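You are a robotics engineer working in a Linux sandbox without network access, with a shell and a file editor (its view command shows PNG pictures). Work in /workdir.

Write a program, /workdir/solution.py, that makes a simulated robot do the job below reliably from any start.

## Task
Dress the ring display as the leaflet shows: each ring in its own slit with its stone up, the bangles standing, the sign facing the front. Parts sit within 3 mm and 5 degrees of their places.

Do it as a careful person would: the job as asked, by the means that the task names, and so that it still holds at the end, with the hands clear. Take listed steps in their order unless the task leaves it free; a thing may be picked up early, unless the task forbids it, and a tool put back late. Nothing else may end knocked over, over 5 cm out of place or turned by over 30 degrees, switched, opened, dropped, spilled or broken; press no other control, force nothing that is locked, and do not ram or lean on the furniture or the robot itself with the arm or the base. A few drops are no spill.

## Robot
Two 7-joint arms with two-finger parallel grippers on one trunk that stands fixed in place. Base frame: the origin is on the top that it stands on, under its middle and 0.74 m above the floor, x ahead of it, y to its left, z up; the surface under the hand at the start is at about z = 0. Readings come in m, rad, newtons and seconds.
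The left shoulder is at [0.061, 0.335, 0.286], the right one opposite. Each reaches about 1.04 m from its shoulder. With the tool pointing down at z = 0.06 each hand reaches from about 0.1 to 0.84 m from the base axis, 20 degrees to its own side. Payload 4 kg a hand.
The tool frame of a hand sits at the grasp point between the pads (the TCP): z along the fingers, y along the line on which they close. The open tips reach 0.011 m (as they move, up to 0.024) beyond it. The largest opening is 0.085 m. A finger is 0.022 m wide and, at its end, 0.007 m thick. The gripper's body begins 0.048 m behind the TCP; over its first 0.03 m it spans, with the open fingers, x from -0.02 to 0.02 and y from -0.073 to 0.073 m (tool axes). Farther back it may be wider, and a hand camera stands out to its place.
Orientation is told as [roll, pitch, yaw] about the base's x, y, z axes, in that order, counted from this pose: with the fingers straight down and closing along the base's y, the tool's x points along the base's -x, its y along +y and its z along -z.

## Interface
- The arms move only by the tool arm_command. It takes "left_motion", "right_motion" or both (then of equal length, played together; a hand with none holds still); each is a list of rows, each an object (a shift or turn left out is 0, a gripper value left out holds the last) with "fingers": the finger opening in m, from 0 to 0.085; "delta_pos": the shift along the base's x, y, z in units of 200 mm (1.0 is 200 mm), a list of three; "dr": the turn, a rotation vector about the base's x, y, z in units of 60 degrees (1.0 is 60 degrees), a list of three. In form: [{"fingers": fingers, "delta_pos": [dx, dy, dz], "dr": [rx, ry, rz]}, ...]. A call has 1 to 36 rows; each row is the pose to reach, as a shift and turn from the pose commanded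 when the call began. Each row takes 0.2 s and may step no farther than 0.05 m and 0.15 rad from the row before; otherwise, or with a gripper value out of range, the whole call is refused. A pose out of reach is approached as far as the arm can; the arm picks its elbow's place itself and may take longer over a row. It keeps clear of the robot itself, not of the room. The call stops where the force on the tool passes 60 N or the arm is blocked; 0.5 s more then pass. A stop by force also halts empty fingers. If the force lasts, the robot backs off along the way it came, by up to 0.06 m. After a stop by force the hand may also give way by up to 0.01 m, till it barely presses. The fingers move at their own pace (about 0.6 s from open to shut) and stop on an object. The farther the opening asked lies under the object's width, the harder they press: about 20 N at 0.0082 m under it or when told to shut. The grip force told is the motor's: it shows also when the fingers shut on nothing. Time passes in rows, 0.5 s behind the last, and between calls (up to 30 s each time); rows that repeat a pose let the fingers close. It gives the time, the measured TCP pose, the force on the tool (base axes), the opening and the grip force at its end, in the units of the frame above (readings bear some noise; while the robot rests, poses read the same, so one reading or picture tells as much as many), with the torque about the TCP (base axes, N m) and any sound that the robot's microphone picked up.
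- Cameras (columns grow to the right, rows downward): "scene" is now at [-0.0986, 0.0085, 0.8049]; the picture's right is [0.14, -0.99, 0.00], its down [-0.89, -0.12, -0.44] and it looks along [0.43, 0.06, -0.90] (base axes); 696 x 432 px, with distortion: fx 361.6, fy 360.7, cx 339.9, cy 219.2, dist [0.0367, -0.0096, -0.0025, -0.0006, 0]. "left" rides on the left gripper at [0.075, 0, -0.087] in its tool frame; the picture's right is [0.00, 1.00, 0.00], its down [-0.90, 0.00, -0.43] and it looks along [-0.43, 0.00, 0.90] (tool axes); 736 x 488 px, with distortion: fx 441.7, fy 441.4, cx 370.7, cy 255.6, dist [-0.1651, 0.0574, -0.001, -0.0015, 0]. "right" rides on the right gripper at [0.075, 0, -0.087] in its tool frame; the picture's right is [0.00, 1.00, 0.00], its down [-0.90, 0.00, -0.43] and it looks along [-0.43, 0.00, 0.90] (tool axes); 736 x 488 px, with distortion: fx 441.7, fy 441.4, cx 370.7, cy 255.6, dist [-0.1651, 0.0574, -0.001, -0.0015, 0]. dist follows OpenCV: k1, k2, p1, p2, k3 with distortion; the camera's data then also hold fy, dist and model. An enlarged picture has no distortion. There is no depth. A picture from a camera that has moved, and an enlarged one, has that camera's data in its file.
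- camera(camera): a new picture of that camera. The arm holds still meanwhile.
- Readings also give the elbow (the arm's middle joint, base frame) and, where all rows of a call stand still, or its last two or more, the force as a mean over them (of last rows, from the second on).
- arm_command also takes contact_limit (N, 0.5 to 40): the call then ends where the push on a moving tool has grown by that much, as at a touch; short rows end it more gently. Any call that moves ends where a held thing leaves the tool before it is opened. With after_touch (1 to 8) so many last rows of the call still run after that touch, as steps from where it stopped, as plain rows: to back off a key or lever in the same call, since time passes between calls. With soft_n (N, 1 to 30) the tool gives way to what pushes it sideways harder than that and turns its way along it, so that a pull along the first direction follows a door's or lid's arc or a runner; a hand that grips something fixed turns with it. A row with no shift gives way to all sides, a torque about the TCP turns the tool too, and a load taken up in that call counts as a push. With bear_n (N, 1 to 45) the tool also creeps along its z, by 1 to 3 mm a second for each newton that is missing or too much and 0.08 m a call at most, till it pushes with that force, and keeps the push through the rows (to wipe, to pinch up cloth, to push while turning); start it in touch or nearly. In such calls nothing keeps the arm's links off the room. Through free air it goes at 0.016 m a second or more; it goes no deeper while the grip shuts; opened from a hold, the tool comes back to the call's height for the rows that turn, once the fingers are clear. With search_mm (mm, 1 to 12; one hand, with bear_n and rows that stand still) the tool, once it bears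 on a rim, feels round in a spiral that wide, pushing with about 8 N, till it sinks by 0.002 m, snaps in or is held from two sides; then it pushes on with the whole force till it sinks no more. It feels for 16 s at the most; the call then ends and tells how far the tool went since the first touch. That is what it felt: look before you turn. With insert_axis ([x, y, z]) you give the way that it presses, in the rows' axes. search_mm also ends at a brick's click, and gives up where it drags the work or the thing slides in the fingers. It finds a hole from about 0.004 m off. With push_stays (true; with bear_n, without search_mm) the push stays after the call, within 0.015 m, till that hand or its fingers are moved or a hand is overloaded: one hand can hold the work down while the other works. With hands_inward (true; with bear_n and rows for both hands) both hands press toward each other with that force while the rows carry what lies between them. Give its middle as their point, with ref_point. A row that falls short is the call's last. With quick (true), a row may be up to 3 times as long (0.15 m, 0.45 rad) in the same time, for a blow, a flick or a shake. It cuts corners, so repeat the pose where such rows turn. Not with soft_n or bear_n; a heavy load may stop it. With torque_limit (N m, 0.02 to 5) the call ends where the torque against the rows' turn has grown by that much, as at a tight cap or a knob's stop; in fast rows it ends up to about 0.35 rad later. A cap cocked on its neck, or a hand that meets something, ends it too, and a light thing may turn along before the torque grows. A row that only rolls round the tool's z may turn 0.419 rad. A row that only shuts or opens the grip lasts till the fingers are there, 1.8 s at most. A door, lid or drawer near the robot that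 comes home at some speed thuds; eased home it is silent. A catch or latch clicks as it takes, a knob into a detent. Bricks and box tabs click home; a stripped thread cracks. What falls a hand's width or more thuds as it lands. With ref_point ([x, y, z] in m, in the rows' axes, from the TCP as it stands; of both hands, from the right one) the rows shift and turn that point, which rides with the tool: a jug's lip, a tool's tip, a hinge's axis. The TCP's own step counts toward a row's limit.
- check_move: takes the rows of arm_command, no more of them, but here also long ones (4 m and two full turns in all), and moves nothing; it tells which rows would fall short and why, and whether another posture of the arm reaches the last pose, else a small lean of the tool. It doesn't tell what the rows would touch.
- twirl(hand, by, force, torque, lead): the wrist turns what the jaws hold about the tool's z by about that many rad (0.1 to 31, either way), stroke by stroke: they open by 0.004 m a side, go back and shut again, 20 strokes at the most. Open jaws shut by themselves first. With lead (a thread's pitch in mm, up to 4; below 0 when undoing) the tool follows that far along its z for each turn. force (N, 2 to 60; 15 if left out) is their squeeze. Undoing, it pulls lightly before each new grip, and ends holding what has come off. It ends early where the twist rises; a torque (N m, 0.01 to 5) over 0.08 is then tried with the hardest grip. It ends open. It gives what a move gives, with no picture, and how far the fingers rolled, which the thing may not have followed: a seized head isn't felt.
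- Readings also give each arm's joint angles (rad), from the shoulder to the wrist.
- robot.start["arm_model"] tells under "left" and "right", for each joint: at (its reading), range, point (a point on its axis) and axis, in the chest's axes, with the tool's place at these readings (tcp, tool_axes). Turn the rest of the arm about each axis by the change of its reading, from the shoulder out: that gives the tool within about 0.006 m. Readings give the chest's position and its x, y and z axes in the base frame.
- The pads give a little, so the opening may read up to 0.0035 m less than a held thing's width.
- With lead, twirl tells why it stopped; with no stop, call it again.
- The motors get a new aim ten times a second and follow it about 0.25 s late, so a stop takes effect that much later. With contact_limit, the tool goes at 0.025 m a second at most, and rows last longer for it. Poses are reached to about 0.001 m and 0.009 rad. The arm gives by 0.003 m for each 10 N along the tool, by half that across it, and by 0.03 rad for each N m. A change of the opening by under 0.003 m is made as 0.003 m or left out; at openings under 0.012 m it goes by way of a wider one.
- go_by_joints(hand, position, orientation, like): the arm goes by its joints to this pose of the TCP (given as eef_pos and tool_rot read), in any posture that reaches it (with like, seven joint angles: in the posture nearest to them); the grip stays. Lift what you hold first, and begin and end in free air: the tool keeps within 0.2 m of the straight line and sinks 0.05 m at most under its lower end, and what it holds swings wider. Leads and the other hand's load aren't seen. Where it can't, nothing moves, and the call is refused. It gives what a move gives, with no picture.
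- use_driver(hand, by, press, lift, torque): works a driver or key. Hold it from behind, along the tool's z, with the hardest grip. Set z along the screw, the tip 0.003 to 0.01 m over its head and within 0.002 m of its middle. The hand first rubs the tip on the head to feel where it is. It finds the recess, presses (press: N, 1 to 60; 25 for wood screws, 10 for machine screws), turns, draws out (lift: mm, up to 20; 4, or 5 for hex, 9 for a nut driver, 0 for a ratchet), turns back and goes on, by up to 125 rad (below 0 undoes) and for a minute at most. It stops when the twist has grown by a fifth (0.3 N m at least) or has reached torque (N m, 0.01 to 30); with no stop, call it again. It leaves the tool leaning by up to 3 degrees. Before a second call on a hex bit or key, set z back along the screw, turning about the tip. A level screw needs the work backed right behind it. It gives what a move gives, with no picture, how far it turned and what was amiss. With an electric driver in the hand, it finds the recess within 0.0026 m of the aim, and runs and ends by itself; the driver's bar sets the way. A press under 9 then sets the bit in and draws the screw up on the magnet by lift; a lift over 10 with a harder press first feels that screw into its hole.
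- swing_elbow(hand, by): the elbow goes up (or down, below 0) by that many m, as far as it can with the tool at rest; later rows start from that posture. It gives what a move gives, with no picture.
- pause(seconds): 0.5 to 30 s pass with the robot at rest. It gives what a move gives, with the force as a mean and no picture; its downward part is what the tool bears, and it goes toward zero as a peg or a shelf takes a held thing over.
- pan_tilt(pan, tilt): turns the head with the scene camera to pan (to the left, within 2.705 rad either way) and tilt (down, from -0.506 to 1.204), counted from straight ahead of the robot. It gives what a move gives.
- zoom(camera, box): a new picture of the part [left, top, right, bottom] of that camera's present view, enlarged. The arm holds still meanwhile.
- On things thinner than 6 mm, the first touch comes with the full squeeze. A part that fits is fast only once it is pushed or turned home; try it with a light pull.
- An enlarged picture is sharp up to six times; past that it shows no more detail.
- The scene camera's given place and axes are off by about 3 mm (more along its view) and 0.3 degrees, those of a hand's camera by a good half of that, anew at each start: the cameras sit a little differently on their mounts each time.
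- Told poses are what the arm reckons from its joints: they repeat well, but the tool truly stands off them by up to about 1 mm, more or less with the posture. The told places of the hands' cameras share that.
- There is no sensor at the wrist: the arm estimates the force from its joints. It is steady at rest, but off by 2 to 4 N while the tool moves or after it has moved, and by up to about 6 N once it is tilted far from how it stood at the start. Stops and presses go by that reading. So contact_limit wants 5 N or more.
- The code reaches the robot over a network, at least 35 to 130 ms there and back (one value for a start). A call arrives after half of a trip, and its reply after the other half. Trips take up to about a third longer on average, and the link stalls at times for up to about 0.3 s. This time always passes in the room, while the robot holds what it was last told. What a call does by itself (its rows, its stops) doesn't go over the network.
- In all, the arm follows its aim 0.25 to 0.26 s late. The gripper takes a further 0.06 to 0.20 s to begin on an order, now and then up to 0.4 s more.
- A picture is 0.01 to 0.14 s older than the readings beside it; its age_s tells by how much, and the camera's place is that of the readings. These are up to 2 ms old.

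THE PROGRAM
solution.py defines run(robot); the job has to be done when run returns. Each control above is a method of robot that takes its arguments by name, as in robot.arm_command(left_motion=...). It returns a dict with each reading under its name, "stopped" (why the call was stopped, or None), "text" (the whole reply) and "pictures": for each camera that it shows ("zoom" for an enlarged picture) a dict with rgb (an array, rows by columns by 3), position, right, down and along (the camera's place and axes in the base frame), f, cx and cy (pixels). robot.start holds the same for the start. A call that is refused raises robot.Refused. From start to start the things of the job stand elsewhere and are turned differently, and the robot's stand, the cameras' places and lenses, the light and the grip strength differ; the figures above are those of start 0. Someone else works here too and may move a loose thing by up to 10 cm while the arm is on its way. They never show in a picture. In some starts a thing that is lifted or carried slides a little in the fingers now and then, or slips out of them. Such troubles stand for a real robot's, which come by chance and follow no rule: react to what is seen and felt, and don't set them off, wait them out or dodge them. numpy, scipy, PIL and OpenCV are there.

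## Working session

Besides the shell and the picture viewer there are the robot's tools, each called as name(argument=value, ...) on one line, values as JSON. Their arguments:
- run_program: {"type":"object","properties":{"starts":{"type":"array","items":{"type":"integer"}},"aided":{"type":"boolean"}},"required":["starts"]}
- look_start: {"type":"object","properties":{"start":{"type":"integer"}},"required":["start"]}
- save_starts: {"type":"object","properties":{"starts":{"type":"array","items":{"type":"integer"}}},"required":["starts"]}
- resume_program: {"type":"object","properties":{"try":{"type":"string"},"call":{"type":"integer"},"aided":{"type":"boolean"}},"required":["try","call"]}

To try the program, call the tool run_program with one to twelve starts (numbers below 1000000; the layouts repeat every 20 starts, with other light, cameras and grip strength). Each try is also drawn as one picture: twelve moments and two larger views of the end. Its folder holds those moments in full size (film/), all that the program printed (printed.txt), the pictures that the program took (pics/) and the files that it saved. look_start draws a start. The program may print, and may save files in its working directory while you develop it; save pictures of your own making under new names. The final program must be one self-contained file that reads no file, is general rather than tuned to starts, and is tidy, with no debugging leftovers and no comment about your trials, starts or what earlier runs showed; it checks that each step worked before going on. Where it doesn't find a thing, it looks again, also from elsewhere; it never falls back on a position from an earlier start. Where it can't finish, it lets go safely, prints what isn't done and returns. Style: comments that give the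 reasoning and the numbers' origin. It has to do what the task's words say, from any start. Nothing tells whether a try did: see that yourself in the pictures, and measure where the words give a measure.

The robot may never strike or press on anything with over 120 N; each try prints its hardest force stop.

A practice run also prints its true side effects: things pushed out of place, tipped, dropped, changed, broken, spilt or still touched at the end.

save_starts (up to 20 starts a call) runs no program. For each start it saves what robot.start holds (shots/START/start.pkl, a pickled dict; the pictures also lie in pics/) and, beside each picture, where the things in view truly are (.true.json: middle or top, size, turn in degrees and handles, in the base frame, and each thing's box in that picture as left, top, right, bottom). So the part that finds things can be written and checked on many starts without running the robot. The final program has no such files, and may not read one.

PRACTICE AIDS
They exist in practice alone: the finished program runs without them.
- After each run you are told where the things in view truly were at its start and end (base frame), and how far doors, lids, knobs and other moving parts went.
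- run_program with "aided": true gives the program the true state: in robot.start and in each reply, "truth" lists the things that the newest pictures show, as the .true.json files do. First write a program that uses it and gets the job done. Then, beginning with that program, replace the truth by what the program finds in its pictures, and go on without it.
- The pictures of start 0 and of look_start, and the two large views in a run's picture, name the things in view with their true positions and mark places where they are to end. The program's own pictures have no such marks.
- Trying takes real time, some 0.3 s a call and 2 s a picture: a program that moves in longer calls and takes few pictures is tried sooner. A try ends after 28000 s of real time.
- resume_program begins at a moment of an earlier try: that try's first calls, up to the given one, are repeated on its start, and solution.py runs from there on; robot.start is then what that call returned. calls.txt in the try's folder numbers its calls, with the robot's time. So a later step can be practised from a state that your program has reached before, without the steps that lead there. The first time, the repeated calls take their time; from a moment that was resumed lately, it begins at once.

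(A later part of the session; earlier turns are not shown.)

run_program(starts=[164,165,174,150,168,160,161,162,163,166,167,169])

```text
start 164: the program ran to its end; ended at 3449 s after 1542 calls; force stops 0; side effects: none; picture: runs/046_start164/film.png
truly, at the start (base frame, m): empty ring frame middle [0.23, 0.09, 0.019], turned -90.0 degrees; slotted ring pad middle [0.382, 0.096, 0.018], turned -15.0 degrees; empty ring frame middle [0.182, 0.211, 0.019], turned 42.0 degrees; slotted ring pad middle [0.339, 0.245, 0.018], turned 30.0 degrees; white pearl cocktail ring middle [0.219, -0.35, 0.03], turned -90.0 degrees; pink cocktail ring middle [0.154, -0.301, 0.004], turned 165.0 degrees; red cocktail ring middle [0.275, -0.35, 0.029], turned -90.0 degrees; orange cocktail ring middle [0.247, -0.285, 0.029], turned -90.0 degrees; blue cocktail ring middle [0.191, -0.35, 0.029], turned -90.0 degrees; green cocktail ring middle [0.275, -0.285, 0.029], turned -90.0 degrees; purple cocktail ring middle [0.247, -0.35, 0.029], turned -90.0 degrees; black cocktail ring middle [0.219, -0.285, 0.029], turned -90.0 degrees; slotted bangle block middle [0.35, -0.41, 0.022], turned -90.0 degrees; round gold display bangle middle [0.369, -0.305, 0.045], turned -90.0 degrees; round silver display bangle middle [0.331, -0.305, 0.045], turned -90.0 degrees; new season sign middle [0.385, -0.06, 0.047], turned -90.0 degrees
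truly, at the end (base frame, m): empty ring frame middle [0.254, -0.084, 0.03], turned -90.0 degrees; slotted ring pad middle [0.254, -0.083, 0.033], turned -90.0 degrees; empty ring frame middle [0.254, -0.017, 0.03], turned -90.0 degrees; slotted ring pad middle [0.255, -0.017, 0.033], turned -90.0 degrees; white pearl cocktail ring middle [0.286, -0.017, 0.047], turned 90.0 degrees; pink cocktail ring middle [0.265, -0.017, 0.046], turned 89.0 degrees; red cocktail ring middle [0.244, -0.016, 0.046], turned 90.0 degrees; orange cocktail ring middle [0.223, -0.017, 0.046], turned -90.0 degrees; blue cocktail ring middle [0.286, -0.083, 0.046], turned 90.0 degrees; green cocktail ring middle [0.265, -0.084, 0.046], turned 90.0 degrees; purple cocktail ring middle [0.244, -0.084, 0.046], turned 90.0 degrees; black cocktail ring middle [0.222, -0.083, 0.046], turned -90.0 degrees; slotted bangle block middle [0.255, -0.168, 0.033], turned -90.0 degrees; round gold display bangle middle [0.239, -0.168, 0.064], turned -90.0 degrees; round silver display bangle middle [0.271, -0.168, 0.064], turned -90.0 degrees; new season sign middle [0.317, -0.168, 0.063], turned -90.0 degrees
Setback: no room for the fingers at the pink ring.
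Setback: no room or no reach for the hand at the pink ring.
Setback: the pink ring is not where it was.
Setback: the block is not where it was.
Setback: the block is not to be found.
Setback: the sign is not where it was.
Setback: the sign is not where it was.
Setback: the sign is not where it was.
Setback: the sign is not where it was.
Setback: no room for the fingers at the sign.
Setback: no room for the fingers at the sign.
Setback: no room for the fingers at the sign.
Setback: no room for the fingers at the sign.
Setback: no room for the fingers at the sign.
Setback: the sign is not where it was.
Setback: the sign is not where it was.
Setback: the block is not to be found.
Setback: the block is not to be found.
Setback: the sign is not where it was.
Setback: the sign is not where it was.
Setback: the sign is not where it was.
Setback: the sign is not where it was.
Setback: the sign is not where it was.
Setback: the sign is not where it was.
Setback: the sign is not where it was.
Setback: the sign is not where it was.
Setback: the sign is not where it was.
Setback: the sign lies otherwise than it seemed to.
Setback: the sign is not where it was.
Setback: no room for the fingers at the sign.
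Not done: block, silver bangle, sign.

start 165: the program ran to its end; ended at 726 s after 592 calls; force stops 0; side effects: none; picture: runs/046_start165/film.png
truly, at the start (base frame, m): empty ring frame middle [0.23, 0.19, 0.019], turned -90.0 degrees; slotted ring pad middle [0.348, 0.19, 0.018], turned -90.0 degrees; empty ring frame middle [0.416, 0.345, 0.017], turned 79.0 degrees; slotted ring pad middle [0.263, 0.27, 0.018], turned -127.0 degrees; white pearl cocktail ring middle [0.219, -0.25, 0.03], turned -90.0 degrees; pink cocktail ring middle [0.191, -0.185, 0.029], turned -90.0 degrees; red cocktail ring middle [0.275, -0.25, 0.029], turned -90.0 degrees; orange cocktail ring middle [0.247, -0.185, 0.029], turned -90.0 degrees; blue cocktail ring middle [0.19, -0.319, 0.013], turned -131.0 degrees; green cocktail ring middle [0.275, -0.185, 0.029], turned -90.0 degrees; purple cocktail ring middle [0.247, -0.25, 0.029], turned -90.0 degrees; black cocktail ring middle [0.219, -0.185, 0.029], turned -90.0 degrees; slotted bangle block middle [0.369, -0.324, 0.022], turned 159.0 degrees; round gold display bangle middle [0.369, -0.205, 0.045], turned -90.0 degrees; round silver display bangle middle [0.331, -0.205, 0.045], turned -90.0 degrees; new season sign middle [0.385, 0.04, 0.047], turned -90.0 degrees
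truly, at the end (base frame, m): empty ring frame middle [0.255, 0.082, 0.03], turned -90.0 degrees; slotted ring pad middle [0.254, 0.016, 0.033], turned -90.0 degrees; empty ring frame middle [0.254, 0.016, 0.03], turned 90.0 degrees; slotted ring pad middle [0.255, 0.082, 0.033], turned 90.0 degrees; white pearl cocktail ring middle [0.287, 0.082, 0.047], turned 90.0 degrees; pink cocktail ring middle [0.265, 0.082, 0.046], turned 90.0 degrees; red cocktail ring middle [0.244, 0.082, 0.046], turned 90.0 degrees; orange cocktail ring middle [0.223, 0.083, 0.046], turned -90.0 degrees; blue cocktail ring middle [0.286, 0.016, 0.046], turned 90.0 degrees; green cocktail ring middle [0.265, 0.016, 0.046], turned 90.0 degrees; purple cocktail ring middle [0.244, 0.016, 0.046], turned 90.0 degrees; black cocktail ring middle [0.222, 0.016, 0.046], turned -90.0 degrees; slotted bangle block middle [0.254, -0.068, 0.033], turned 90.0 degrees; round gold display bangle middle [0.238, -0.068, 0.064], turned -90.0 degrees; round silver display bangle middle [0.27, -0.068, 0.064], turned -90.0 degrees; new season sign middle [0.32, -0.068, 0.064], turned -90.0 degrees
Setback: the frame is not where it was.
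The display is dressed.

start 174: the program ran to its end; ended at 787 s after 596 calls; force stops 0; side effects: none; picture: runs/046_start174/film.png
truly, at the start (base frame, m): empty ring frame middle [0.16, 0.179, 0.017], turned 91.0 degrees; slotted ring pad middle [0.359, 0.219, 0.018], turned -68.0 degrees; empty ring frame middle [0.241, 0.263, 0.019], turned -67.0 degrees; slotted ring pad middle [0.422, 0.327, 0.016], turned -80.0 degrees; slotted bangle block middle [0.393, -0.338, 0.022], turned -91.0 degrees; round gold display bangle middle [0.369, -0.205, 0.045], turned -90.0 degrees; round silver display bangle middle [0.331, -0.205, 0.045], turned -90.0 degrees; new season sign middle [0.385, 0.04, 0.047], turned -90.0 degrees; ring display leaflet middle [0.555, -0.033, 0.133], turned -91.0 degrees; cloth basket middle [0.423, -0.5, 0.04], turned -90.0 degrees; pink polishing cloth middle [0.341, -0.484, 0.039], its own corners [[0.388, -0.407, 0.016], [0.348, -0.47, 0.005], [0.377, -0.586, 0.063], [0.296, -0.441, 0.041]], 23% lying open; display deck middle [0.268, 0.0, 0.023], turned -90.0 degrees; purple display cloth middle [0.487, -0.548, 0.034], its own corners [[0.516, -0.458, 0.006], [0.478, -0.53, 0.005], [0.522, -0.601, 0.094], [0.504, -0.52, 0.04]], 16% lying open; ring display board middle [0.288, 0.0, 0.014], turned -90.0 degrees; yellow dusting cloth middle [0.353, -0.583, 0.045], its own corners [[0.391, -0.509, 0.005], [0.348, -0.568, 0.005], [0.348, -0.622, 0.003], [0.298, -0.633, 0.05]], 18% lying open
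truly, at the end (base frame, m): empty ring frame middle [0.255, 0.016, 0.03], turned -90.0 degrees; slotted ring pad middle [0.255, 0.083, 0.033], turned -90.0 degrees; empty ring frame middle [0.255, 0.083, 0.03], turned -90.0 degrees; slotted ring pad middle [0.255, 0.016, 0.033], turned -90.0 degrees; white pearl cocktail ring middle [0.287, 0.083, 0.047], turned 90.0 degrees; pink cocktail ring middle [0.266, 0.083, 0.046], turned 90.0 degrees; red cocktail ring middle [0.245, 0.083, 0.046], turned 90.0 degrees; orange cocktail ring middle [0.223, 0.084, 0.046], turned -90.0 degrees; blue cocktail ring middle [0.287, 0.016, 0.046], turned 90.0 degrees; green cocktail ring middle [0.266, 0.015, 0.046], turned 90.0 degrees; purple cocktail ring middle [0.245, 0.016, 0.046], turned 90.0 degrees; black cocktail ring middle [0.224, 0.016, 0.046], turned -90.0 degrees; slotted bangle block middle [0.255, -0.068, 0.033], turned 90.0 degrees; round gold display bangle middle [0.239, -0.068, 0.064], turned -90.0 degrees; round silver display bangle middle [0.271, -0.068, 0.064], turned -90.0 degrees; new season sign middle [0.32, -0.068, 0.064], turned -90.0 degrees
Setback: no room or no reach for the hand at the green ring.
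Setback: no room or no reach for the hand at the green ring.
Setback: no room or no reach for the hand at the green ring.
Setback: no room or no reach for the hand at the green ring.
Setback: the green ring is not where it was.
The display is dressed.

start 150: the program ran to its end; ended at 762 s after 611 calls; force stops 0; side effects: none; picture: runs/046_start150/film.png
truly, at the start (base frame, m): empty ring frame middle [0.163, 0.175, 0.018], turned -97.0 degrees; slotted ring pad middle [0.396, 0.19, 0.018], turned -14.0 degrees; empty ring frame middle [0.357, 0.369, 0.016], turned 134.0 degrees; slotted ring pad middle [0.235, 0.344, 0.018], turned 164.0 degrees; white pearl cocktail ring middle [0.219, -0.25, 0.03], turned -90.0 degrees; pink cocktail ring middle [0.191, -0.185, 0.029], turned -90.0 degrees; red cocktail ring middle [0.275, -0.25, 0.029], turned -90.0 degrees; orange cocktail ring middle [0.247, -0.185, 0.029], turned -90.0 degrees; blue cocktail ring middle [0.191, -0.25, 0.029], turned -90.0 degrees; green cocktail ring middle [0.275, -0.185, 0.029], turned -90.0 degrees; purple cocktail ring middle [0.247, -0.25, 0.029], turned -90.0 degrees; black cocktail ring middle [0.219, -0.185, 0.029], turned -90.0 degrees; slotted bangle block middle [0.364, -0.294, 0.022], turned 1.0 degrees; round gold display bangle middle [0.369, -0.205, 0.045], turned -90.0 degrees; round silver display bangle middle [0.331, -0.205, 0.045], turned -90.0 degrees; new season sign middle [0.385, 0.04, 0.047], turned -90.0 degrees
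truly, at the end (base frame, m): empty ring frame middle [0.253, 0.016, 0.03], turned 90.0 degrees; slotted ring pad middle [0.253, 0.083, 0.033], turned -90.0 degrees; empty ring frame middle [0.253, 0.083, 0.03], turned 90.0 degrees; slotted ring pad middle [0.253, 0.017, 0.033], turned 90.0 degrees; white pearl cocktail ring middle [0.285, 0.083, 0.047], turned 90.0 degrees; pink cocktail ring middle [0.264, 0.083, 0.046], turned 90.0 degrees; red cocktail ring middle [0.242, 0.083, 0.046], turned 91.0 degrees; orange cocktail ring middle [0.221, 0.083, 0.046], turned -90.0 degrees; blue cocktail ring middle [0.285, 0.017, 0.046], turned 91.0 degrees; green cocktail ring middle [0.264, 0.017, 0.046], turned 90.0 degrees; purple cocktail ring middle [0.243, 0.017, 0.046], turned 91.0 degrees; black cocktail ring middle [0.221, 0.017, 0.046], turned -90.0 degrees; slotted bangle block middle [0.255, -0.069, 0.033], turned 90.0 degrees; round gold display bangle middle [0.239, -0.068, 0.064], turned -90.0 degrees; round silver display bangle middle [0.271, -0.068, 0.064], turned -90.0 degrees; new season sign middle [0.32, -0.068, 0.064], turned -90.0 degrees
The display is dressed.

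start 168: the program ran to its end; ended at 706 s after 563 calls; force stops 0; side effects: none; picture: runs/046_start168/film.png
truly, at the start (base frame, m): empty ring frame middle [0.162, 0.242, 0.018], turned -74.0 degrees; slotted ring pad middle [0.378, 0.229, 0.018], turned 114.0 degrees; empty ring frame middle [0.182, 0.369, 0.019], turned -122.0 degrees; slotted ring pad middle [0.418, 0.324, 0.016], turned -125.0 degrees; white pearl cocktail ring middle [0.219, -0.2, 0.03], turned -90.0 degrees; pink cocktail ring middle [0.191, -0.135, 0.029], turned -90.0 degrees; red cocktail ring middle [0.275, -0.2, 0.029], turned -90.0 degrees; orange cocktail ring middle [0.247, -0.135, 0.029], turned -90.0 degrees; blue cocktail ring middle [0.191, -0.2, 0.029], turned -90.0 degrees; green cocktail ring middle [0.275, -0.135, 0.029], turned -90.0 degrees; purple cocktail ring middle [0.247, -0.2, 0.029], turned -90.0 degrees; black cocktail ring middle [0.219, -0.135, 0.029], turned -90.0 degrees; slotted bangle block middle [0.416, -0.264, 0.021], turned -157.0 degrees; round gold display bangle middle [0.369, -0.155, 0.045], turned -90.0 degrees; round silver display bangle middle [0.331, -0.155, 0.045], turned -90.0 degrees; new season sign middle [0.385, 0.09, 0.047], turned -90.0 degrees
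truly, at the end (base frame, m): empty ring frame middle [0.254, 0.133, 0.03], turned -90.0 degrees; slotted ring pad middle [0.255, 0.133, 0.033], turned 90.0 degrees; empty ring frame middle [0.255, 0.066, 0.03], turned -90.0 degrees; slotted ring pad middle [0.255, 0.066, 0.033], turned -90.0 degrees; white pearl cocktail ring middle [0.286, 0.132, 0.047], turned 90.0 degrees; pink cocktail ring middle [0.265, 0.133, 0.046], turned 90.0 degrees; red cocktail ring middle [0.244, 0.133, 0.046], turned 91.0 degrees; orange cocktail ring middle [0.223, 0.133, 0.046], turned -90.0 degrees; blue cocktail ring middle [0.286, 0.066, 0.046], turned 90.0 degrees; green cocktail ring middle [0.265, 0.066, 0.046], turned 89.0 degrees; purple cocktail ring middle [0.244, 0.066, 0.046], turned 89.0 degrees; black cocktail ring middle [0.223, 0.066, 0.046], turned -91.0 degrees; slotted bangle block middle [0.255, -0.018, 0.033], turned -90.0 degrees; round gold display bangle middle [0.239, -0.018, 0.064], turned -90.0 degrees; round silver display bangle middle [0.27, -0.018, 0.064], turned -90.0 degrees; new season sign middle [0.32, -0.019, 0.064], turned -90.0 degrees
The display is dressed.

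start 160: the program ran to its end; ended at 702 s after 547 calls; force stops 0; side effects: none; picture: runs/046_start160/film.png
truly, at the start (base frame, m): empty ring frame middle [0.266, 0.194, 0.019], turned -92.0 degrees; slotted ring pad middle [0.413, 0.147, 0.017], turned -36.0 degrees; empty ring frame middle [0.19, 0.286, 0.019], turned -49.0 degrees; slotted ring pad middle [0.378, 0.318, 0.018], turned -4.0 degrees; pink cocktail ring middle [0.191, -0.185, 0.029], turned -90.0 degrees; orange cocktail ring middle [0.247, -0.185, 0.029], turned -90.0 degrees; blue cocktail ring middle [0.191, -0.25, 0.029], turned -90.0 degrees; purple cocktail ring middle [0.247, -0.25, 0.029], turned -90.0 degrees; slotted bangle block middle [0.39, -0.321, 0.022], turned -134.0 degrees; round gold display bangle middle [0.369, -0.205, 0.045], turned -90.0 degrees; round silver display bangle middle [0.331, -0.205, 0.045], turned -90.0 degrees; new season sign middle [0.385, 0.04, 0.047], turned -90.0 degrees; ring display leaflet middle [0.57, 0.033, 0.133], turned -89.0 degrees; display deck middle [0.268, 0.0, 0.023], turned -90.0 degrees; ring display board middle [0.288, 0.0, 0.014], turned -90.0 degrees; cloth basket middle [0.423, -0.5, 0.04], turned -90.0 degrees
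truly, at the end (base frame, m): empty ring frame middle [0.255, 0.016, 0.03], turned -90.0 degrees; slotted ring pad middle [0.254, 0.083, 0.033], turned -90.0 degrees; empty ring frame middle [0.254, 0.084, 0.03], turned -90.0 degrees; slotted ring pad middle [0.255, 0.016, 0.033], turned -90.0 degrees; red cocktail ring middle [0.244, 0.083, 0.046], turned 91.0 degrees; orange cocktail ring middle [0.222, 0.083, 0.046], turned -89.0 degrees; blue cocktail ring middle [0.287, 0.016, 0.046], turned 90.0 degrees; green cocktail ring middle [0.266, 0.015, 0.046], turned 89.0 degrees; purple cocktail ring middle [0.244, 0.016, 0.046], turned 89.0 degrees; black cocktail ring middle [0.223, 0.016, 0.046], turned -90.0 degrees; slotted bangle block middle [0.255, -0.068, 0.033], turned -90.0 degrees; round gold display bangle middle [0.238, -0.068, 0.064], turned -90.0 degrees; round silver display bangle middle [0.271, -0.068, 0.064], turned -90.0 degrees; new season sign middle [0.32, -0.068, 0.064], turned -90.0 degrees
The display is dressed.

start 161: the program ran to its end; ended at 840 s after 658 calls; force stops 0; side effects: none; picture: runs/046_start161/film.png
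truly, at the start (base frame, m): empty ring frame middle [0.23, 0.09, 0.019], turned -90.0 degrees; slotted ring pad middle [0.394, 0.085, 0.018], turned 57.0 degrees; empty ring frame middle [0.157, 0.161, 0.017], turned 89.0 degrees; slotted ring pad middle [0.44, 0.189, 0.014], turned 75.0 degrees; pink cocktail ring middle [0.191, -0.285, 0.029], turned -90.0 degrees; red cocktail ring middle [0.275, -0.35, 0.029], turned -90.0 degrees; blue cocktail ring middle [0.191, -0.35, 0.029], turned -90.0 degrees; green cocktail ring middle [0.275, -0.285, 0.029], turned -90.0 degrees; black cocktail ring middle [0.219, -0.285, 0.029], turned -90.0 degrees; slotted bangle block middle [0.324, -0.42, 0.022], turned 30.0 degrees; round gold display bangle middle [0.369, -0.305, 0.045], turned -90.0 degrees; round silver display bangle middle [0.331, -0.305, 0.045], turned -90.0 degrees; new season sign middle [0.385, -0.06, 0.047], turned -90.0 degrees; ring display leaflet middle [0.565, -0.137, 0.133], turned -90.0 degrees; pink polishing cloth middle [0.341, -0.584, 0.039], its own corners [[0.388, -0.507, 0.016], [0.348, -0.57, 0.005], [0.377, -0.686, 0.063], [0.296, -0.541, 0.041]], 23% lying open; cloth basket middle [0.423, -0.6, 0.04], turned -90.0 degrees
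truly, at the end (base frame, m): empty ring frame middle [0.255, -0.017, 0.03], turned -90.0 degrees; slotted ring pad middle [0.255, -0.016, 0.033], turned 90.0 degrees; empty ring frame middle [0.254, -0.084, 0.03], turned -90.0 degrees; slotted ring pad middle [0.254, -0.084, 0.033], turned 90.0 degrees; white pearl cocktail ring middle [0.287, -0.016, 0.047], turned 90.0 degrees; pink cocktail ring middle [0.266, -0.017, 0.046], turned 90.0 degrees; red cocktail ring middle [0.245, -0.016, 0.046], turned 90.0 degrees; orange cocktail ring middle [0.223, -0.016, 0.046], turned -89.0 degrees; blue cocktail ring middle [0.285, -0.084, 0.046], turned 90.0 degrees; green cocktail ring middle [0.264, -0.084, 0.046], turned 89.0 degrees; purple cocktail ring middle [0.243, -0.083, 0.046], turned 89.0 degrees; black cocktail ring middle [0.222, -0.083, 0.046], turned -90.0 degrees; slotted bangle block middle [0.255, -0.168, 0.033], turned 90.0 degrees; round gold display bangle middle [0.238, -0.168, 0.064], turned -90.0 degrees; round silver display bangle middle [0.271, -0.168, 0.064], turned -90.0 degrees; new season sign middle [0.321, -0.168, 0.064], turned -90.0 degrees
Setback: the sign did not go in.
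The display is dressed.

start 162: the program ran to its end; ended at 745 s after 597 calls; force stops 0; side effects: none; picture: runs/046_start162/film.png
truly, at the start (base frame, m): empty ring frame middle [0.171, 0.25, 0.019], turned -66.0 degrees; slotted ring pad middle [0.397, 0.235, 0.018], turned 26.0 degrees; empty ring frame middle [0.23, 0.325, 0.019], turned -90.0 degrees; slotted ring pad middle [0.308, 0.406, 0.017], turned -76.0 degrees; white pearl cocktail ring middle [0.219, -0.2, 0.03], turned -90.0 degrees; pink cocktail ring middle [0.191, -0.135, 0.029], turned -90.0 degrees; red cocktail ring middle [0.275, -0.2, 0.029], turned -90.0 degrees; orange cocktail ring middle [0.247, -0.135, 0.029], turned -90.0 degrees; blue cocktail ring middle [0.191, -0.2, 0.029], turned -90.0 degrees; green cocktail ring middle [0.275, -0.135, 0.029], turned -90.0 degrees; purple cocktail ring middle [0.247, -0.2, 0.029], turned -90.0 degrees; black cocktail ring middle [0.219, -0.135, 0.029], turned -90.0 degrees; slotted bangle block middle [0.42, -0.264, 0.02], turned 101.0 degrees; round gold display bangle middle [0.369, -0.155, 0.045], turned -90.0 degrees; round silver display bangle middle [0.331, -0.155, 0.045], turned -90.0 degrees; new season sign middle [0.385, 0.09, 0.047], turned -90.0 degrees
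truly, at the end (base frame, m): empty ring frame middle [0.255, 0.132, 0.03], turned -90.0 degrees; slotted ring pad middle [0.255, 0.133, 0.033], turned -90.0 degrees; empty ring frame middle [0.253, 0.066, 0.03], turned -89.0 degrees; slotted ring pad middle [0.253, 0.066, 0.033], turned -89.0 degrees; white pearl cocktail ring middle [0.287, 0.133, 0.047], turned 90.0 degrees; pink cocktail ring middle [0.266, 0.132, 0.046], turned 90.0 degrees; red cocktail ring middle [0.245, 0.132, 0.046], turned 90.0 degrees; orange cocktail ring middle [0.224, 0.133, 0.046], turned -90.0 degrees; blue cocktail ring middle [0.285, 0.067, 0.046], turned 91.0 degrees; green cocktail ring middle [0.264, 0.066, 0.046], turned 90.0 degrees; purple cocktail ring middle [0.242, 0.066, 0.046], turned 91.0 degrees; black cocktail ring middle [0.221, 0.066, 0.046], turned -88.0 degrees; slotted bangle block middle [0.255, -0.019, 0.033], turned 90.0 degrees; round gold display bangle middle [0.239, -0.018, 0.064], turned -90.0 degrees; round silver display bangle middle [0.271, -0.018, 0.064], turned -90.0 degrees; new season sign middle [0.32, -0.019, 0.064], turned -90.0 degrees
Setback: the frame slipped out of the fingers.
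Setback: the frame is not where it was.
Setback: the sign did not go in.
The display is dressed.

start 163: the program ran to its end; ended at 722 s after 572 calls; force stops 0; side effects: none; picture: runs/046_start163/film.png
truly, at the start (base frame, m): empty ring frame middle [0.23, 0.19, 0.019], turned -90.0 degrees; slotted ring pad middle [0.348, 0.19, 0.018], turned -90.0 degrees; empty ring frame middle [0.186, 0.284, 0.019], turned 169.0 degrees; slotted ring pad middle [0.302, 0.294, 0.018], turned 28.0 degrees; white pearl cocktail ring middle [0.219, -0.25, 0.03], turned -90.0 degrees; pink cocktail ring middle [0.191, -0.185, 0.029], turned -90.0 degrees; red cocktail ring middle [0.275, -0.25, 0.029], turned -90.0 degrees; orange cocktail ring middle [0.247, -0.185, 0.029], turned -90.0 degrees; blue cocktail ring middle [0.191, -0.25, 0.029], turned -90.0 degrees; green cocktail ring middle [0.275, -0.185, 0.029], turned -90.0 degrees; purple cocktail ring middle [0.247, -0.25, 0.029], turned -90.0 degrees; black cocktail ring middle [0.219, -0.185, 0.029], turned -90.0 degrees; slotted bangle block middle [0.414, -0.294, 0.021], turned 160.0 degrees; round gold display bangle middle [0.369, -0.205, 0.045], turned -90.0 degrees; round silver display bangle middle [0.331, -0.205, 0.045], turned -90.0 degrees; new season sign middle [0.385, 0.04, 0.048], turned -90.0 degrees
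truly, at the end (base frame, m): empty ring frame middle [0.254, 0.083, 0.03], turned -90.0 degrees; slotted ring pad middle [0.255, 0.017, 0.033], turned -90.0 degrees; empty ring frame middle [0.255, 0.016, 0.03], turned 90.0 degrees; slotted ring pad middle [0.255, 0.083, 0.033], turned -90.0 degrees; white pearl cocktail ring middle [0.287, 0.083, 0.047], turned 90.0 degrees; pink cocktail ring middle [0.265, 0.083, 0.046], turned 90.0 degrees; red cocktail ring middle [0.245, 0.083, 0.046], turned 90.0 degrees; orange cocktail ring middle [0.223, 0.084, 0.046], turned 90.0 degrees; blue cocktail ring middle [0.287, 0.017, 0.046], turned 90.0 degrees; green cocktail ring middle [0.266, 0.016, 0.046], turned 91.0 degrees; purple cocktail ring middle [0.245, 0.016, 0.046], turned 90.0 degrees; black cocktail ring middle [0.223, 0.017, 0.046], turned -90.0 degrees; slotted bangle block middle [0.255, -0.068, 0.033], turned 90.0 degrees; round gold display bangle middle [0.239, -0.067, 0.064], turned -90.0 degrees; round silver display bangle middle [0.271, -0.068, 0.064], turned -90.0 degrees; new season sign middle [0.32, -0.067, 0.064], turned -90.0 degrees
The display is dressed.

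start 166: the program ran to its end; ended at 875 s after 669 calls; force stops 1, the hardest at 65 N; side effects: none; picture: runs/046_start166/film.png
truly, at the start (base frame, m): empty ring frame middle [0.23, 0.19, 0.019], turned -90.0 degrees; slotted ring pad middle [0.386, 0.173, 0.018], turned 80.0 degrees; empty ring frame middle [0.435, 0.31, 0.015], turned -97.0 degrees; slotted ring pad middle [0.289, 0.366, 0.015], turned -109.0 degrees; black cocktail ring middle [0.219, -0.185, 0.029], turned -90.0 degrees; slotted bangle block middle [0.315, -0.315, 0.022], turned -69.0 degrees; round gold display bangle middle [0.369, -0.205, 0.045], turned -90.0 degrees; round silver display bangle middle [0.331, -0.205, 0.045], turned -90.0 degrees; new season sign middle [0.385, 0.04, 0.047], turned -90.0 degrees; ring display leaflet middle [0.541, -0.094, 0.133], turned -85.0 degrees; pink polishing cloth middle [0.341, -0.484, 0.039], its own corners [[0.388, -0.407, 0.016], [0.348, -0.47, 0.005], [0.377, -0.586, 0.063], [0.296, -0.441, 0.041]], 23% lying open; cloth basket middle [0.423, -0.5, 0.04], turned -90.0 degrees; display deck middle [0.268, 0.0, 0.023], turned -90.0 degrees; purple display cloth middle [0.487, -0.548, 0.034], its own corners [[0.516, -0.458, 0.006], [0.477, -0.53, 0.005], [0.522, -0.601, 0.094], [0.504, -0.521, 0.04]], 16% lying open; ring display board middle [0.288, 0.0, 0.014], turned -90.0 degrees; yellow dusting cloth middle [0.353, -0.583, 0.045], its own corners [[0.391, -0.509, 0.005], [0.348, -0.568, 0.005], [0.348, -0.622, 0.003], [0.297, -0.633, 0.05]], 18% lying open
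truly, at the end (base frame, m): empty ring frame middle [0.255, 0.016, 0.03], turned -90.0 degrees; slotted ring pad middle [0.255, 0.016, 0.033], turned 90.0 degrees; empty ring frame middle [0.255, 0.083, 0.03], turned -90.0 degrees; slotted ring pad middle [0.255, 0.083, 0.033], turned -90.0 degrees; pink cocktail ring middle [0.266, 0.083, 0.046], turned 89.0 degrees; orange cocktail ring middle [0.224, 0.083, 0.046], turned -89.0 degrees; blue cocktail ring middle [0.287, 0.016, 0.046], turned 89.0 degrees; green cocktail ring middle [0.266, 0.016, 0.046], turned 90.0 degrees; purple cocktail ring middle [0.244, 0.016, 0.046], turned 90.0 degrees; black cocktail ring middle [0.223, 0.016, 0.046], turned -90.0 degrees; slotted bangle block middle [0.255, -0.069, 0.033], turned -90.0 degrees; round gold display bangle middle [0.239, -0.069, 0.064], turned -90.0 degrees; round silver display bangle middle [0.271, -0.068, 0.064], turned -90.0 degrees; new season sign middle [0.319, -0.069, 0.064], turned -90.0 degrees
Setback: the orange ring has slid in the fingers.
Setback: the pink ring has slid in the fingers.
Setback: the pink ring did not go in.
Setback: the pink ring did not go in.
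Setback: the black ring has slid in the fingers.
Setback: the right arm stopped short: stopped in row 9 (right hand): the force on the tool passed its limit at 65 N (the readings are from after the stop); the commanded pose is now the measured one.
The display is dressed.

start 167: the program ran to its end; ended at 714 s after 597 calls; force stops 0; side effects: none; picture: runs/046_start167/film.png
truly, at the start (base frame, m): empty ring frame middle [0.23, 0.19, 0.019], turned -90.0 degrees; slotted ring pad middle [0.348, 0.19, 0.018], turned -90.0 degrees; empty ring frame middle [0.309, 0.311, 0.019], turned -167.0 degrees; slotted ring pad middle [0.423, 0.286, 0.016], turned 148.0 degrees; pink cocktail ring middle [0.191, -0.185, 0.029], turned -90.0 degrees; blue cocktail ring middle [0.191, -0.25, 0.029], turned -90.0 degrees; slotted bangle block middle [0.319, -0.312, 0.022], turned -96.0 degrees; round gold display bangle middle [0.369, -0.205, 0.045], turned -90.0 degrees; round silver display bangle middle [0.331, -0.205, 0.045], turned -90.0 degrees; new season sign middle [0.385, 0.04, 0.048], turned -90.0 degrees; ring display leaflet middle [0.533, -0.099, 0.133], turned -87.0 degrees; cloth basket middle [0.423, -0.5, 0.04], turned -90.0 degrees; pink polishing cloth middle [0.341, -0.484, 0.039], its own corners [[0.388, -0.407, 0.016], [0.348, -0.47, 0.005], [0.377, -0.586, 0.063], [0.296, -0.441, 0.041]], 23% lying open; display deck middle [0.268, 0.0, 0.023], turned -90.0 degrees; purple display cloth middle [0.487, -0.548, 0.034], its own corners [[0.516, -0.458, 0.006], [0.477, -0.53, 0.005], [0.522, -0.601, 0.094], [0.504, -0.521, 0.04]], 16% lying open; ring display board middle [0.288, 0.0, 0.014], turned -90.0 degrees
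truly, at the end (base frame, m): empty ring frame middle [0.254, 0.083, 0.03], turned -90.0 degrees; slotted ring pad middle [0.253, 0.083, 0.033], turned -90.0 degrees; empty ring frame middle [0.253, 0.016, 0.03], turned 89.0 degrees; slotted ring pad middle [0.254, 0.016, 0.033], turned 89.0 degrees; orange cocktail ring middle [0.222, 0.083, 0.046], turned -90.0 degrees; blue cocktail ring middle [0.286, 0.016, 0.046], turned 90.0 degrees; green cocktail ring middle [0.264, 0.016, 0.046], turned 89.0 degrees; purple cocktail ring middle [0.243, 0.016, 0.046], turned 89.0 degrees; black cocktail ring middle [0.222, 0.016, 0.046], turned -90.0 degrees; slotted bangle block middle [0.254, -0.068, 0.033], turned -90.0 degrees; round gold display bangle middle [0.238, -0.068, 0.064], turned -90.0 degrees; round silver display bangle middle [0.27, -0.068, 0.064], turned -90.0 degrees; new season sign middle [0.319, -0.069, 0.064], turned -90.0 degrees
Setback: the pad did not go in.
Setback: the pad did not go in.
Setback: the pad did not go in.
Setback: the pad did not go in.
Setback: the pad did not go in.
Setback: the pad did not go in.
The display is dressed.

start 169: the program ran to its end; ended at 1328 s after 893 calls; force stops 0; side effects: none; picture: runs/046_start169/film.png
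truly, at the start (base frame, m): empty ring frame middle [0.241, 0.077, 0.019], turned -98.0 degrees; slotted ring pad middle [0.33, 0.104, 0.018], turned 175.0 degrees; empty ring frame middle [0.136, 0.201, 0.019], turned 89.0 degrees; slotted ring pad middle [0.238, 0.274, 0.015], turned -29.0 degrees; white pearl cocktail ring middle [0.169, -0.35, 0.03], turned -90.0 degrees; pink cocktail ring middle [0.141, -0.285, 0.029], turned -90.0 degrees; red cocktail ring middle [0.225, -0.35, 0.029], turned -90.0 degrees; orange cocktail ring middle [0.197, -0.285, 0.029], turned -90.0 degrees; blue cocktail ring middle [0.141, -0.35, 0.029], turned -90.0 degrees; green cocktail ring middle [0.225, -0.285, 0.029], turned -90.0 degrees; purple cocktail ring middle [0.197, -0.35, 0.029], turned -90.0 degrees; black cocktail ring middle [0.169, -0.285, 0.029], turned -90.0 degrees; slotted bangle block middle [0.345, -0.395, 0.022], turned -7.0 degrees; round gold display bangle middle [0.319, -0.305, 0.045], turned -90.0 degrees; round silver display bangle middle [0.281, -0.305, 0.045], turned -90.0 degrees; new season sign middle [0.335, -0.06, 0.047], turned -90.0 degrees
truly, at the end (base frame, m): empty ring frame middle [0.204, -0.017, 0.03], turned -90.0 degrees; slotted ring pad middle [0.205, -0.083, 0.033], turned 90.0 degrees; empty ring frame middle [0.205, -0.083, 0.03], turned 90.0 degrees; slotted ring pad middle [0.203, -0.017, 0.033], turned -90.0 degrees; white pearl cocktail ring middle [0.235, -0.017, 0.047], turned -89.0 degrees; pink cocktail ring middle [0.214, -0.017, 0.046], turned -90.0 degrees; red cocktail ring middle [0.193, -0.017, 0.046], turned 90.0 degrees; orange cocktail ring middle [0.172, -0.018, 0.046], turned -89.0 degrees; blue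 cocktail ring middle [0.225, -0.285, 0.029], turned -90.0 degrees; green cocktail ring middle [0.215, -0.083, 0.046], turned 90.0 degrees; purple cocktail ring middle [0.194, -0.083, 0.046], turned 89.0 degrees; black cocktail ring middle [0.173, -0.083, 0.046], turned -89.0 degrees; slotted bangle block middle [0.204, -0.169, 0.033], turned 90.0 degrees; round gold display bangle middle [0.188, -0.168, 0.064], turned -89.0 degrees; round silver display bangle middle [0.221, -0.168, 0.064], turned -90.0 degrees; new season sign middle [0.27, -0.169, 0.064], turned -90.0 degrees
Setback: the pad is not where it was.
Setback: the pad is not to be found.
Setback: the pad is not to be found.
Setback: the pad is not to be found.
Not done: pad, blue ring.
```

```bash
cd /workdir; ls; ls dev; ls -d runs/* | tail -5; wc -l src/* 2>/dev/null || wc -l dev/src/*
```

```text
__pycache__
dev
pics
runs
shots
solution.py
src
start0
v
base.py
cam4.npy
collect1.py
ed.py
ev.sh
final_a.py
final_b.py
final_c.py
g1.py
g2.py
g3.py
g4.py
g5.py
geo.py
hook.py
last_dev_build.py
lib.py
lm.py
mk.sh
mont.py
probe_tilts.py
ring012.pkl
rv.py
sv.py
t1.py
t10.py
t11.py
t12.py
t13.py
t14.py
t15.py
t16.py
t17.py
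t18.py
t19.py
t2.py
t20.py
t21.py
t22.py
t23.py
t24.py
t25.py
t26.py
t27.py
t28.py
t29.py
t3.py
t30.py
t31.py
t32.py
t33.py
t34.py
t35.py
t36.py
t37.py
t38.py
t39.py
t4.py
t40.py
t41.py
t42.py
t43.py
t44.py
t45.py
t46.py
t47.py
t48.py
t49.py
t5.py
t50.py
t51.py
t52.py
t53.py
t54.py
t55.py
t56.py
t57.py
t58.py
t59.py
t6.py
t60.py
t61.py
t62.py
t63.py
t64.py
t65.py
t66.py
t67.py
t68.py
t69.py
t7.py
t8.py
t9.py
world24.pkl
world34.pkl
x1.py
x2.py
x3.py
x4.py
x5.py
x6.py
x7.py
runs/046_start166
runs/046_start167
runs/046_start168
runs/046_start169
runs/046_start174
    44 src/00_head.py
   121 src/10_geometry.py
   160 src/20_shapes.py
   351 src/30_vision.py
    56 src/40_gripper.py
   255 src/50_arm.py
   296 src/60_parts.py
   221 src/70_table.py
   136 src/80_planner.py
   425 src/90_job.py
  2065 total
```

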